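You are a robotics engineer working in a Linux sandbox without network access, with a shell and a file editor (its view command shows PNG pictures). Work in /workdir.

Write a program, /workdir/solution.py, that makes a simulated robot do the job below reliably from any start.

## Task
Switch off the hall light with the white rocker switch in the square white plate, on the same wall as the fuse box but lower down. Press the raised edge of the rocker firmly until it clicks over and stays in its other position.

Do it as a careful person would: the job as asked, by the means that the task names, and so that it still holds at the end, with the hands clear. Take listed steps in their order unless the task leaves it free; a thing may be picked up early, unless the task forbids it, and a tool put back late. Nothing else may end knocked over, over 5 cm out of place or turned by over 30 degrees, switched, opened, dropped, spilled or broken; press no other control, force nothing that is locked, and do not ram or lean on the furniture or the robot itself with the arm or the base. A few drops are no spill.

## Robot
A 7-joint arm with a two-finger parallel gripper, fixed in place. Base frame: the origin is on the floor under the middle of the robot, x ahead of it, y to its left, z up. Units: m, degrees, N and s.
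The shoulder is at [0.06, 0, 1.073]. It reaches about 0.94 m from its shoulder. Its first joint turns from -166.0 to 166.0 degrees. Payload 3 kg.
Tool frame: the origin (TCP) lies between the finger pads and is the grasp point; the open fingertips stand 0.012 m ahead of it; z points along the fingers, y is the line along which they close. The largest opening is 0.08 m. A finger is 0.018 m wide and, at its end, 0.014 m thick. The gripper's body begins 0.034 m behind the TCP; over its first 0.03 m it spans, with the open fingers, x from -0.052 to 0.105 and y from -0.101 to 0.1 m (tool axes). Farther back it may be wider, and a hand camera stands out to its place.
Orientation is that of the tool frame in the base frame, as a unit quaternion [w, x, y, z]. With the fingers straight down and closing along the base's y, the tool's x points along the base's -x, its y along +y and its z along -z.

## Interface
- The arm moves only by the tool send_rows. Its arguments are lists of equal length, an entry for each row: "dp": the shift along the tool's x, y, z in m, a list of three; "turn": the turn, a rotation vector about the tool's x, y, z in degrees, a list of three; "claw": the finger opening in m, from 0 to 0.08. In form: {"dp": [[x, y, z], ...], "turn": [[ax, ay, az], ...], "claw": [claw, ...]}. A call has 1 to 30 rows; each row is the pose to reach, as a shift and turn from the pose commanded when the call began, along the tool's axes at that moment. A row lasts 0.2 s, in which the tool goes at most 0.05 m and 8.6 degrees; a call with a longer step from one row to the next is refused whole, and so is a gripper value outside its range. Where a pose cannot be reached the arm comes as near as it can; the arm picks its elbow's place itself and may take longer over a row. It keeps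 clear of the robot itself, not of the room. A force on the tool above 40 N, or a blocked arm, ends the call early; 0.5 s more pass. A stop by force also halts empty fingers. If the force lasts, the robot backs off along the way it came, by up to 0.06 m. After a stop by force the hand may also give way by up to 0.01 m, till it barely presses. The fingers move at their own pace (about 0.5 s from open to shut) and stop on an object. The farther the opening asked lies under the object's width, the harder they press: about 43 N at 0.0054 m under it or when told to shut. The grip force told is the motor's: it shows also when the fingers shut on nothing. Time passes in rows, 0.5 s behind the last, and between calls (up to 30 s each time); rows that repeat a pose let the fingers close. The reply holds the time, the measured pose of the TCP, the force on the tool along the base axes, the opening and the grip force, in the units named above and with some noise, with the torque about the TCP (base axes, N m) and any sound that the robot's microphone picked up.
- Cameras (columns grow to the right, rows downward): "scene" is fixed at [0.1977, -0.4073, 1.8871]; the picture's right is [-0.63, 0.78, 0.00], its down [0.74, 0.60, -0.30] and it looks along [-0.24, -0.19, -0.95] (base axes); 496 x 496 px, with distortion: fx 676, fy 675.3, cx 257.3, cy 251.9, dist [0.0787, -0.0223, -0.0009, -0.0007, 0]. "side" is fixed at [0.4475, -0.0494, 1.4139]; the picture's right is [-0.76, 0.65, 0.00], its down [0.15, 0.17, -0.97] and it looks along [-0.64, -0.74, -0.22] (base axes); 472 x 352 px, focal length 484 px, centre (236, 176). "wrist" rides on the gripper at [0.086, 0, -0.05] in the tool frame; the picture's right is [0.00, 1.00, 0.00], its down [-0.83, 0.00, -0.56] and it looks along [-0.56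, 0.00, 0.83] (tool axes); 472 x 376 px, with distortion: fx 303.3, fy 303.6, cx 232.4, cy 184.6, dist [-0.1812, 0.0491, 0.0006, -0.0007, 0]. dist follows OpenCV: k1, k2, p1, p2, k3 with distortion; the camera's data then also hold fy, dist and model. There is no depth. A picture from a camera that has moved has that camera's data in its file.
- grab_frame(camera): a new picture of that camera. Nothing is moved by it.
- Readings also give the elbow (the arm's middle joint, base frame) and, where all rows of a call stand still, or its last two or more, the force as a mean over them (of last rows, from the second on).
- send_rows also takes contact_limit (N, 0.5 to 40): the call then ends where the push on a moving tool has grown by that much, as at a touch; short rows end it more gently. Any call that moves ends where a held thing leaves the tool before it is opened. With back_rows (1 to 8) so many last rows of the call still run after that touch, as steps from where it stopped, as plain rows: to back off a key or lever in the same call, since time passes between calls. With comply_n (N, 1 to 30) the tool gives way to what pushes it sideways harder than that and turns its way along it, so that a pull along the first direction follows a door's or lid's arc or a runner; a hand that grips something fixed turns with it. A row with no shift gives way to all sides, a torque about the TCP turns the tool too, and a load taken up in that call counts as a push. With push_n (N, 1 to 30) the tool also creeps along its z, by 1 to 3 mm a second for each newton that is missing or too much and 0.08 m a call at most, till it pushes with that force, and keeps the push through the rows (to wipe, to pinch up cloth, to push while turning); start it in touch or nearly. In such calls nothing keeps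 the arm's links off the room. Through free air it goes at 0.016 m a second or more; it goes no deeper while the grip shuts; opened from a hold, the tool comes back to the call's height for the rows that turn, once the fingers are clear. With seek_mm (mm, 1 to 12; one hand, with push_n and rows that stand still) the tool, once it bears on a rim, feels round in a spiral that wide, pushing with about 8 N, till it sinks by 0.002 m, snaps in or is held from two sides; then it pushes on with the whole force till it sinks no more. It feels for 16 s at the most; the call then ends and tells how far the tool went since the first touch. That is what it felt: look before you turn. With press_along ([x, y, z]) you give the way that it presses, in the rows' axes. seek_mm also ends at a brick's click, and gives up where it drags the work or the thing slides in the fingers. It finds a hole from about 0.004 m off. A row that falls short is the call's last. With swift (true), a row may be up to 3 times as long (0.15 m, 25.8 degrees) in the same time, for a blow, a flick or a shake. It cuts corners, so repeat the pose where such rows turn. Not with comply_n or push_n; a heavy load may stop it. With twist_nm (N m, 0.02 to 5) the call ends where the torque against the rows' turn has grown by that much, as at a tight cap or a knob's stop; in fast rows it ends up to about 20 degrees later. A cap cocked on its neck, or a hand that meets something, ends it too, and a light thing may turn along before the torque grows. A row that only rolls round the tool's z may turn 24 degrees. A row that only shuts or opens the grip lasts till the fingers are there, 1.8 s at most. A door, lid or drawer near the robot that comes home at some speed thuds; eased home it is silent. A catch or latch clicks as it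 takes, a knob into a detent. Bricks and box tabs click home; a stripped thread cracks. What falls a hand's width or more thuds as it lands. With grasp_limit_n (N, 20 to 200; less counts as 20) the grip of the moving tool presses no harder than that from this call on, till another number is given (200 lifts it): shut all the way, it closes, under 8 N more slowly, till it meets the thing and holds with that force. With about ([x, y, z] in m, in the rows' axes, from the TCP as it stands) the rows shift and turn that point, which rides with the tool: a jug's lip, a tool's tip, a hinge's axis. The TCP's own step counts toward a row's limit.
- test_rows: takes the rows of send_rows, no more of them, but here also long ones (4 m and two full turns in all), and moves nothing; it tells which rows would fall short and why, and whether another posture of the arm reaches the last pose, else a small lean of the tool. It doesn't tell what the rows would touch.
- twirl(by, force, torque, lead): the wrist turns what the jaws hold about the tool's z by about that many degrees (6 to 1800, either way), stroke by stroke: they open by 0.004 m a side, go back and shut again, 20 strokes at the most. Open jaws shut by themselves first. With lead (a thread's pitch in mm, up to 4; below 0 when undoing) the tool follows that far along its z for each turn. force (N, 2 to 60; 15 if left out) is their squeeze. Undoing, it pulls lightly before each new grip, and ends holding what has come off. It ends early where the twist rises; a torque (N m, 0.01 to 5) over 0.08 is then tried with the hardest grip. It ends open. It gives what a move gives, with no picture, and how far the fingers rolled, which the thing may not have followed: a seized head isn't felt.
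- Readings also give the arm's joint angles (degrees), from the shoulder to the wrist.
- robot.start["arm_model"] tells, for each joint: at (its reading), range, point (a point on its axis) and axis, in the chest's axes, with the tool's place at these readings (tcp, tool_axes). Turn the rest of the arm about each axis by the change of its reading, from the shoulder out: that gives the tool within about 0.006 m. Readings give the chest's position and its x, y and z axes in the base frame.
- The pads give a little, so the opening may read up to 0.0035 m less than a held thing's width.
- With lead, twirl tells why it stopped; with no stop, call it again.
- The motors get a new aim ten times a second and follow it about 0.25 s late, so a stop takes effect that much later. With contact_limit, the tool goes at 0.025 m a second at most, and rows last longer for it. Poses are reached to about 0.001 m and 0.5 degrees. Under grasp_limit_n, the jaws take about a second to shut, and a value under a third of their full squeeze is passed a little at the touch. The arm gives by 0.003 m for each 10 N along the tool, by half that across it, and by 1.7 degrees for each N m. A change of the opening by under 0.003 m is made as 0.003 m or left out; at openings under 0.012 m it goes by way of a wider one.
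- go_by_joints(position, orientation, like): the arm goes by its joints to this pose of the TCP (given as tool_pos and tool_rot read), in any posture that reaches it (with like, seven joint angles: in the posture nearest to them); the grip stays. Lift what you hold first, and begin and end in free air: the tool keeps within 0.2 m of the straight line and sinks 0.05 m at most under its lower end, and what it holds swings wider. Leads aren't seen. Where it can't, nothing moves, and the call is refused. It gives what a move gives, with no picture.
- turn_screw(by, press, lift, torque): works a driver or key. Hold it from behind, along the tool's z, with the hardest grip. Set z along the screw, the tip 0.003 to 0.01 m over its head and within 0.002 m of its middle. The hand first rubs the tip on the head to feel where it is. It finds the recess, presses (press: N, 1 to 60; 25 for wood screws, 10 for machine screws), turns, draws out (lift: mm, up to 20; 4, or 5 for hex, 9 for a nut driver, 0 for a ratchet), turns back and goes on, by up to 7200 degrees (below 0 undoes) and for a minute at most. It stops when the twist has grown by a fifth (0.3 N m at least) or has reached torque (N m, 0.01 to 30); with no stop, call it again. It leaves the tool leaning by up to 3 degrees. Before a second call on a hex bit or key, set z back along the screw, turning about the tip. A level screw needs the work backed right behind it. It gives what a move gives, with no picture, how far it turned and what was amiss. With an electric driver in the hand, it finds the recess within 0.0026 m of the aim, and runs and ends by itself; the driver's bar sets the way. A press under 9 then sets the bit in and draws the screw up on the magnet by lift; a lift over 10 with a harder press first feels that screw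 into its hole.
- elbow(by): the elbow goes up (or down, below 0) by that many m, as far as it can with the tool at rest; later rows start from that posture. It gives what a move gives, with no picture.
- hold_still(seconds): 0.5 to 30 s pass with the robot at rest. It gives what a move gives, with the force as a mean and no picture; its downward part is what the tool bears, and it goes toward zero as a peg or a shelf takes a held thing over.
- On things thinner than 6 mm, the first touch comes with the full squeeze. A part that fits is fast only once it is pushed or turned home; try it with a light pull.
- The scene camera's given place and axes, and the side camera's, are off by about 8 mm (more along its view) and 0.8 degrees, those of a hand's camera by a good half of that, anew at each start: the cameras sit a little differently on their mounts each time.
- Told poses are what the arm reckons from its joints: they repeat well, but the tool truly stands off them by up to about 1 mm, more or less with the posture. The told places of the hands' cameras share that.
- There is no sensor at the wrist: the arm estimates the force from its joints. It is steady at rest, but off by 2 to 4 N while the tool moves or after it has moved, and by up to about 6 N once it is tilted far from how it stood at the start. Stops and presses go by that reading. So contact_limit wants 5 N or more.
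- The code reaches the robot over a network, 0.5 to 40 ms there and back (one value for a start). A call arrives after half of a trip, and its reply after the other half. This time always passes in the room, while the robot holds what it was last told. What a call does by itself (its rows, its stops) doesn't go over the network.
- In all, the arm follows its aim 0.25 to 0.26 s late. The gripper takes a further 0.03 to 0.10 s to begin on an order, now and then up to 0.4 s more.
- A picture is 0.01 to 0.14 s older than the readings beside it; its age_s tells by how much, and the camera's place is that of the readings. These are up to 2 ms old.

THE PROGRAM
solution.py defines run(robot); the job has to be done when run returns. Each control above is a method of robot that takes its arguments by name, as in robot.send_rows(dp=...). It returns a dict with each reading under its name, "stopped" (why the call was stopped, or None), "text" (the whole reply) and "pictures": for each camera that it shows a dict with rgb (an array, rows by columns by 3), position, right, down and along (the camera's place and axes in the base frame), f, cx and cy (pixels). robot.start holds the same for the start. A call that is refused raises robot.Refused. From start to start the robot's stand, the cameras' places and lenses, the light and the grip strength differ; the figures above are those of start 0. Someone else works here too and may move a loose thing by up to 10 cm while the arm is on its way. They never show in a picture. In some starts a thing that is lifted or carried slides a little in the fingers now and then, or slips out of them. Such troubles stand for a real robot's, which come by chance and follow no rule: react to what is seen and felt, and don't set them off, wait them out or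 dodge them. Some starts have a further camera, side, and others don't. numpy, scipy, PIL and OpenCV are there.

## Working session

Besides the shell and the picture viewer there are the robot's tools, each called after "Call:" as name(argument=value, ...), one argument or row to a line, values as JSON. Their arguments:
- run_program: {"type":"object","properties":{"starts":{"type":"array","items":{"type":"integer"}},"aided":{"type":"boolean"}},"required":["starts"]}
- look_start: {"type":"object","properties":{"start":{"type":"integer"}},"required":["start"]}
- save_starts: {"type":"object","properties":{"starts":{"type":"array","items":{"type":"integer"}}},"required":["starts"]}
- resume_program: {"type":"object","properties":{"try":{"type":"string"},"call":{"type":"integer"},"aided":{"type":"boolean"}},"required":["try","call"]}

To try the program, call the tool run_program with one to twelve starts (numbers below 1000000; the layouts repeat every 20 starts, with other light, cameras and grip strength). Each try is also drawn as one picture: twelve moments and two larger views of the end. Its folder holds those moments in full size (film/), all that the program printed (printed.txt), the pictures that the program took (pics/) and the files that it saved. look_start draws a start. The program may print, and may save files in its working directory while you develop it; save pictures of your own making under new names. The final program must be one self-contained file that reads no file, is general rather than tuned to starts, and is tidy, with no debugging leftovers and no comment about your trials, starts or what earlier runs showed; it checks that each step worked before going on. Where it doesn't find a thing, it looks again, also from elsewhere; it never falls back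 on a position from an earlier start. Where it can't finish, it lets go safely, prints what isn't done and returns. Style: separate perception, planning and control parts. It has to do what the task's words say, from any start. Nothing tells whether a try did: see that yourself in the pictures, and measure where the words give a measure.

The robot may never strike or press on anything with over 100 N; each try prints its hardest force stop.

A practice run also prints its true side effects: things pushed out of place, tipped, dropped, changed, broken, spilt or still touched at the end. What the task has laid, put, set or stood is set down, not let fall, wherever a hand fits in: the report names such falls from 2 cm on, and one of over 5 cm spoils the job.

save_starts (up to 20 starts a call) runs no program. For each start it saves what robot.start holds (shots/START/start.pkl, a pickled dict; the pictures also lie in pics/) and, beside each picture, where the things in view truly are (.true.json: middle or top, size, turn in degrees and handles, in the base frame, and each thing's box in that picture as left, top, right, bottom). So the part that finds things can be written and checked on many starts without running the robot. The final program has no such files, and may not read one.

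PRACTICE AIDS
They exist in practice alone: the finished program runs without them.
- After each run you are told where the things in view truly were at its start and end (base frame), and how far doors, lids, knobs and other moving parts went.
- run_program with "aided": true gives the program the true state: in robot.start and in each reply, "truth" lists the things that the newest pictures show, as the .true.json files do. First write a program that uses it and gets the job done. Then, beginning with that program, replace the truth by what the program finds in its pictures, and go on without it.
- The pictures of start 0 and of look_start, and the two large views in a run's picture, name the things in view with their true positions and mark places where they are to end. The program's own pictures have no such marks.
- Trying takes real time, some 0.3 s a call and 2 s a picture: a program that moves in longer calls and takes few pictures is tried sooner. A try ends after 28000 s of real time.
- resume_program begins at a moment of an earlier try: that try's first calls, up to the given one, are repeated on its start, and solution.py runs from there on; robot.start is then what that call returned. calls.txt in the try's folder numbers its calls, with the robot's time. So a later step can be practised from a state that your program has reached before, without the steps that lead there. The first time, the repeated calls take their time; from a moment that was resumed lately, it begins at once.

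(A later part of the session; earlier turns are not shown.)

View /workdir/dev/v.png

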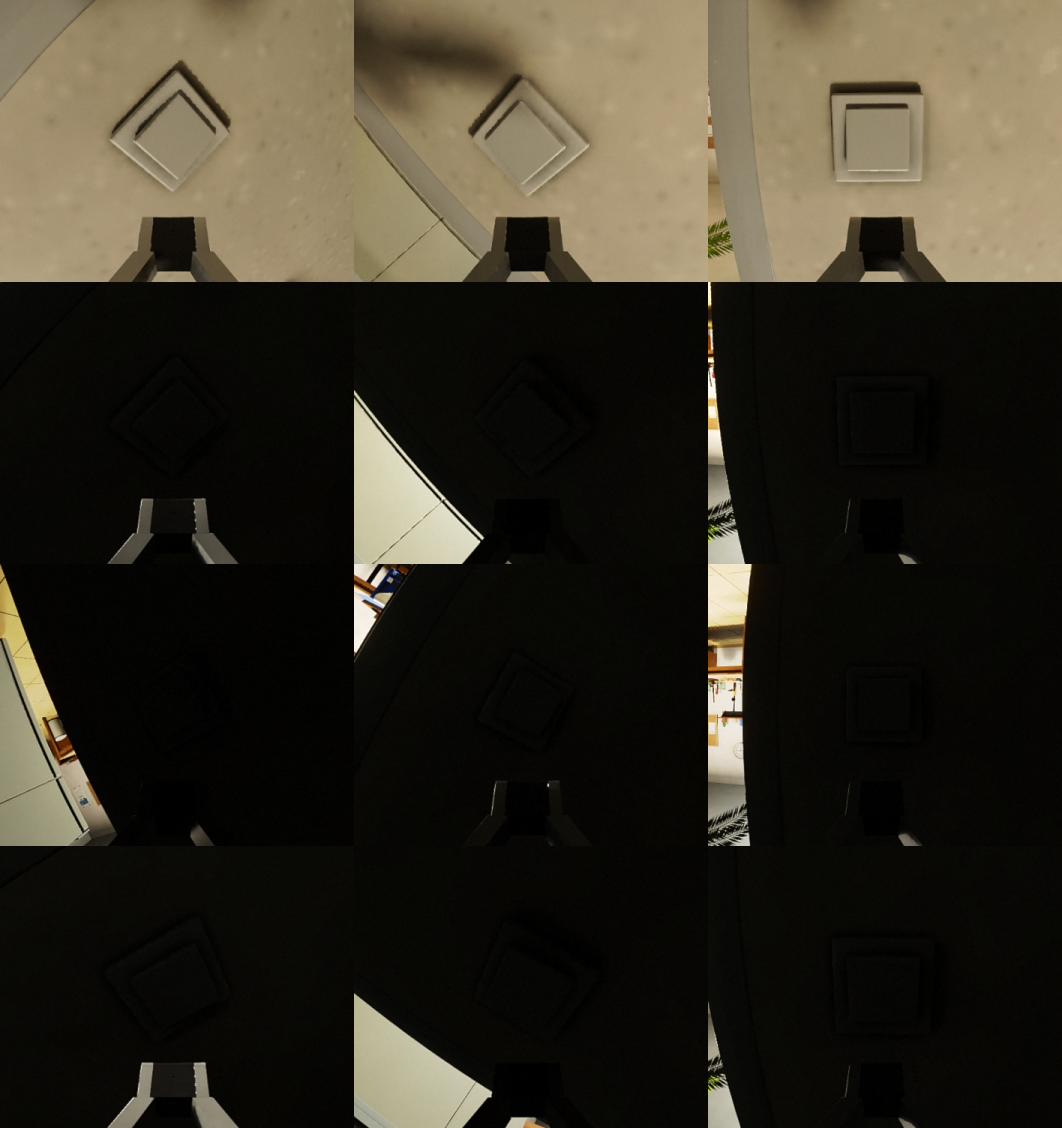

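Call:
run_program(
  starts=[552603,663706,774809,885913,996014,107116,218217,329318,430421,541522,652627,763735],
)

```text
start 552603: the program ran to its end; ended at 56 s after 33 calls; force stops 0; side effects: none; picture: runs/012_start552603/film.png
truly, at the start (base frame, m): hall light switch middle [0.08, -0.728, 1.12], turned to 7.0 degrees (shut -7.0, open 7.0)
truly, at the end (base frame, m): hall light switch middle [0.08, -0.728, 1.12], turned to -7.0 degrees (shut -7.0, open 7.0)
truly, parts that move: hall light switch turns from -7 (shut) to 7 (open) degrees: 7 at the start, -7 to 7 on the way, -7 at the end
Switch at [ 0.079 -0.734  1.12 ], rocker slanted by 7.2 degrees.
Click heard: True; rocker seen over: True; hall darker: True.
Done: the rocker is switched over and the hand is clear.

start 663706: the program ran to its end; ended at 60 s after 36 calls; force stops 0; side effects: none; picture: runs/012_start663706/film.png
truly, at the start (base frame, m): hall light switch middle [0.08, -0.728, 1.12], turned to 7.0 degrees (shut -7.0, open 7.0)
truly, at the end (base frame, m): hall light switch middle [0.08, -0.728, 1.12], turned to -6.9 degrees (shut -7.0, open 7.0)
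truly, parts that move: hall light switch turns from -7 (shut) to 7 (open) degrees: 7 at the start, -6.9 to 7 on the way, -6.9 at the end
Switch at [ 0.078 -0.732  1.122], rocker slanted by 7.4 degrees.
Click heard: True; rocker seen over: True; hall darker: True.
Done: the rocker is switched over and the hand is clear.

start 774809: the program ran to its end; ended at 58 s after 34 calls; force stops 0; side effects: none; picture: runs/012_start774809/film.png
truly, at the start (base frame, m): hall light switch middle [0.08, -0.728, 1.12], turned to 7.0 degrees (shut -7.0, open 7.0)
truly, at the end (base frame, m): hall light switch middle [0.08, -0.728, 1.12], turned to -6.9 degrees (shut -7.0, open 7.0)
truly, parts that move: hall light switch turns from -7 (shut) to 7 (open) degrees: 7 at the start, -6.9 to 7 on the way, -6.9 at the end
Switch at [ 0.08  -0.732  1.12 ], rocker slanted by 6.5 degrees.
Click heard: True; rocker seen over: True; hall darker: True.
Done: the rocker is switched over and the hand is clear.

start 885913: the program ran to its end; ended at 55 s after 32 calls; force stops 0; side effects: none; picture: runs/012_start885913/film.png
truly, at the start (base frame, m): hall light switch middle [0.03, -0.728, 1.12], turned to 7.0 degrees (shut -7.0, open 7.0)
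truly, at the end (base frame, m): hall light switch middle [0.03, -0.728, 1.12], turned to -6.9 degrees (shut -7.0, open 7.0)
truly, parts that move: hall light switch turns from -7 (shut) to 7 (open) degrees: 7 at the start, -6.9 to 7 on the way, -6.9 at the end
Switch at [ 0.03  -0.734  1.12 ], rocker slanted by 7.1 degrees.
Click heard: True; rocker seen over: True; hall darker: True.
Done: the rocker is switched over and the hand is clear.

start 996014: the program ran to its end; ended at 56 s after 33 calls; force stops 0; side effects: none; picture: runs/012_start996014/film.png
truly, at the start (base frame, m): hall light switch middle [0.03, -0.778, 1.12], turned to 7.0 degrees (shut -7.0, open 7.0)
truly, at the end (base frame, m): hall light switch middle [0.03, -0.778, 1.12], turned to -7.0 degrees (shut -7.0, open 7.0)
truly, parts that move: hall light switch turns from -7 (shut) to 7 (open) degrees: 7 at the start, -7 to 7 on the way, -7 at the end
Switch at [ 0.03  -0.783  1.12 ], rocker slanted by 7.1 degrees.
Click heard: True; rocker seen over: True; hall darker: True.
Done: the rocker is switched over and the hand is clear.

start 107116: the program ran to its end; ended at 56 s after 33 calls; force stops 0; side effects: none; picture: runs/012_start107116/film.png
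truly, at the start (base frame, m): hall light switch middle [0.03, -0.778, 1.12], turned to 7.0 degrees (shut -7.0, open 7.0); fuse box cover middle [0.55, -0.677, 1.357], turned to -0.0 degrees (shut 0.0, open 100.0)
truly, at the end (base frame, m): hall light switch middle [0.03, -0.778, 1.12], turned to -7.0 degrees (shut -7.0, open 7.0)
truly, parts that move: hall light switch turns from -7 (shut) to 7 (open) degrees: 7 at the start, -7 to 7 on the way, -7 at the end; fuse box cover turns from 0 (shut) to 100 (open) degrees: -0 at the start, -0 to -0 on the way, -0 at the end
Switch at [ 0.03  -0.783  1.121], rocker slanted by 7.1 degrees.
Click heard: True; rocker seen over: True; hall darker: True.
Done: the rocker is switched over and the hand is clear.

start 218217: the program ran to its end; ended at 56 s after 33 calls; force stops 0; side effects: none; picture: runs/012_start218217/film.png
truly, at the start (base frame, m): hall light switch middle [0.03, -0.728, 1.12], turned to 7.0 degrees (shut -7.0, open 7.0)
truly, at the end (base frame, m): hall light switch middle [0.03, -0.728, 1.12], turned to -6.9 degrees (shut -7.0, open 7.0)
truly, parts that move: hall light switch turns from -7 (shut) to 7 (open) degrees: 7 at the start, -6.9 to 7 on the way, -6.9 at the end
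Switch at [ 0.029 -0.733  1.12 ], rocker slanted by 7.2 degrees.
Click heard: True; rocker seen over: True; hall darker: True.
Done: the rocker is switched over and the hand is clear.

start 329318: the program ran to its end; ended at 57 s after 33 calls; force stops 0; side effects: none; picture: runs/012_start329318/film.png
truly, at the start (base frame, m): hall light switch middle [0.03, -0.778, 1.12], turned to 7.0 degrees (shut -7.0, open 7.0)
truly, at the end (base frame, m): hall light switch middle [0.03, -0.778, 1.12], turned to -7.0 degrees (shut -7.0, open 7.0)
truly, parts that move: hall light switch turns from -7 (shut) to 7 (open) degrees: 7 at the start, -7 to 7 on the way, -7 at the end
Switch at [ 0.029 -0.782  1.121], rocker slanted by 6.4 degrees.
Click heard: True; rocker seen over: True; hall darker: True.
Done: the rocker is switched over and the hand is clear.

start 430421: the program ran to its end; ended at 57 s after 31 calls; force stops 0; side effects: none; picture: runs/012_start430421/film.png
truly, at the start (base frame, m): hall light switch middle [0.03, -0.778, 1.12], turned to 7.0 degrees (shut -7.0, open 7.0)
truly, at the end (base frame, m): hall light switch middle [0.03, -0.778, 1.12], turned to -6.9 degrees (shut -7.0, open 7.0)
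truly, parts that move: hall light switch turns from -7 (shut) to 7 (open) degrees: 7 at the start, -6.9 to 7 on the way, -6.9 at the end
Switch at [ 0.031 -0.784  1.119], rocker slanted by 6.7 degrees.
Click heard: True; rocker seen over: True; hall darker: True.
Done: the rocker is switched over and the hand is clear.

start 541522: the program ran to its end; ended at 56 s after 33 calls; force stops 0; side effects: none; picture: runs/012_start541522/film.png
truly, at the start (base frame, m): hall light switch middle [0.03, -0.728, 1.12], turned to 7.0 degrees (shut -7.0, open 7.0)
truly, at the end (base frame, m): hall light switch middle [0.03, -0.728, 1.12], turned to -6.9 degrees (shut -7.0, open 7.0)
truly, parts that move: hall light switch turns from -7 (shut) to 7 (open) degrees: 7 at the start, -6.9 to 7 on the way, -6.9 at the end
Switch at [ 0.029 -0.733  1.121], rocker slanted by 6.8 degrees.
Click heard: True; rocker seen over: True; hall darker: True.
Done: the rocker is switched over and the hand is clear.

start 652627: the program ran to its end; ended at 51 s after 29 calls; force stops 0; side effects: none; picture: runs/012_start652627/film.png
truly, at the start (base frame, m): hall light switch middle [0.03, -0.778, 1.12], turned to 7.0 degrees (shut -7.0, open 7.0); fuse box cover middle [0.55, -0.676, 1.357], turned to -0.0 degrees (shut 0.0, open 100.0)
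truly, at the end (base frame, m): hall light switch middle [0.03, -0.778, 1.12], turned to -6.9 degrees (shut -7.0, open 7.0)
truly, parts that move: hall light switch turns from -7 (shut) to 7 (open) degrees: 7 at the start, -6.9 to 7 on the way, -6.9 at the end; fuse box cover turns from 0 (shut) to 100 (open) degrees: -0 at the start, -0 to -0 on the way, -0 at the end
Switch at [ 0.03  -0.784  1.12 ], rocker slanted by 7.1 degrees.
Click heard: True; rocker seen over: True; hall darker: True.
Done: the rocker is switched over and the hand is clear.

start 763735: the program ran to its end; ended at 53 s after 31 calls; force stops 0; side effects: none; picture: runs/012_start763735/film.png
truly, at the start (base frame, m): hall light switch middle [0.03, -0.728, 1.12], turned to 7.0 degrees (shut -7.0, open 7.0)
truly, at the end (base frame, m): hall light switch middle [0.03, -0.728, 1.12], turned to -6.9 degrees (shut -7.0, open 7.0)
truly, parts that move: hall light switch turns from -7 (shut) to 7 (open) degrees: 7 at the start, -6.9 to 7 on the way, -6.9 at the end
Switch at [ 0.029 -0.735  1.121], rocker slanted by 6.6 degrees.
Click heard: True; rocker seen over: True; hall darker: True.
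Done: the rocker is switched over and the hand is clear.
```

```bash
cd /workdir && cmp solution.py dev/v3.py && echo same && python3 -c "import ast;ast.parse(open('solution.py').read());print('parses')" && wc -l solution.py && grep -nE "open\(|truth|pickle|imwrite|np\.save|np\.load" solution.py || true
```

```text
same
parses
577 solution.py
```

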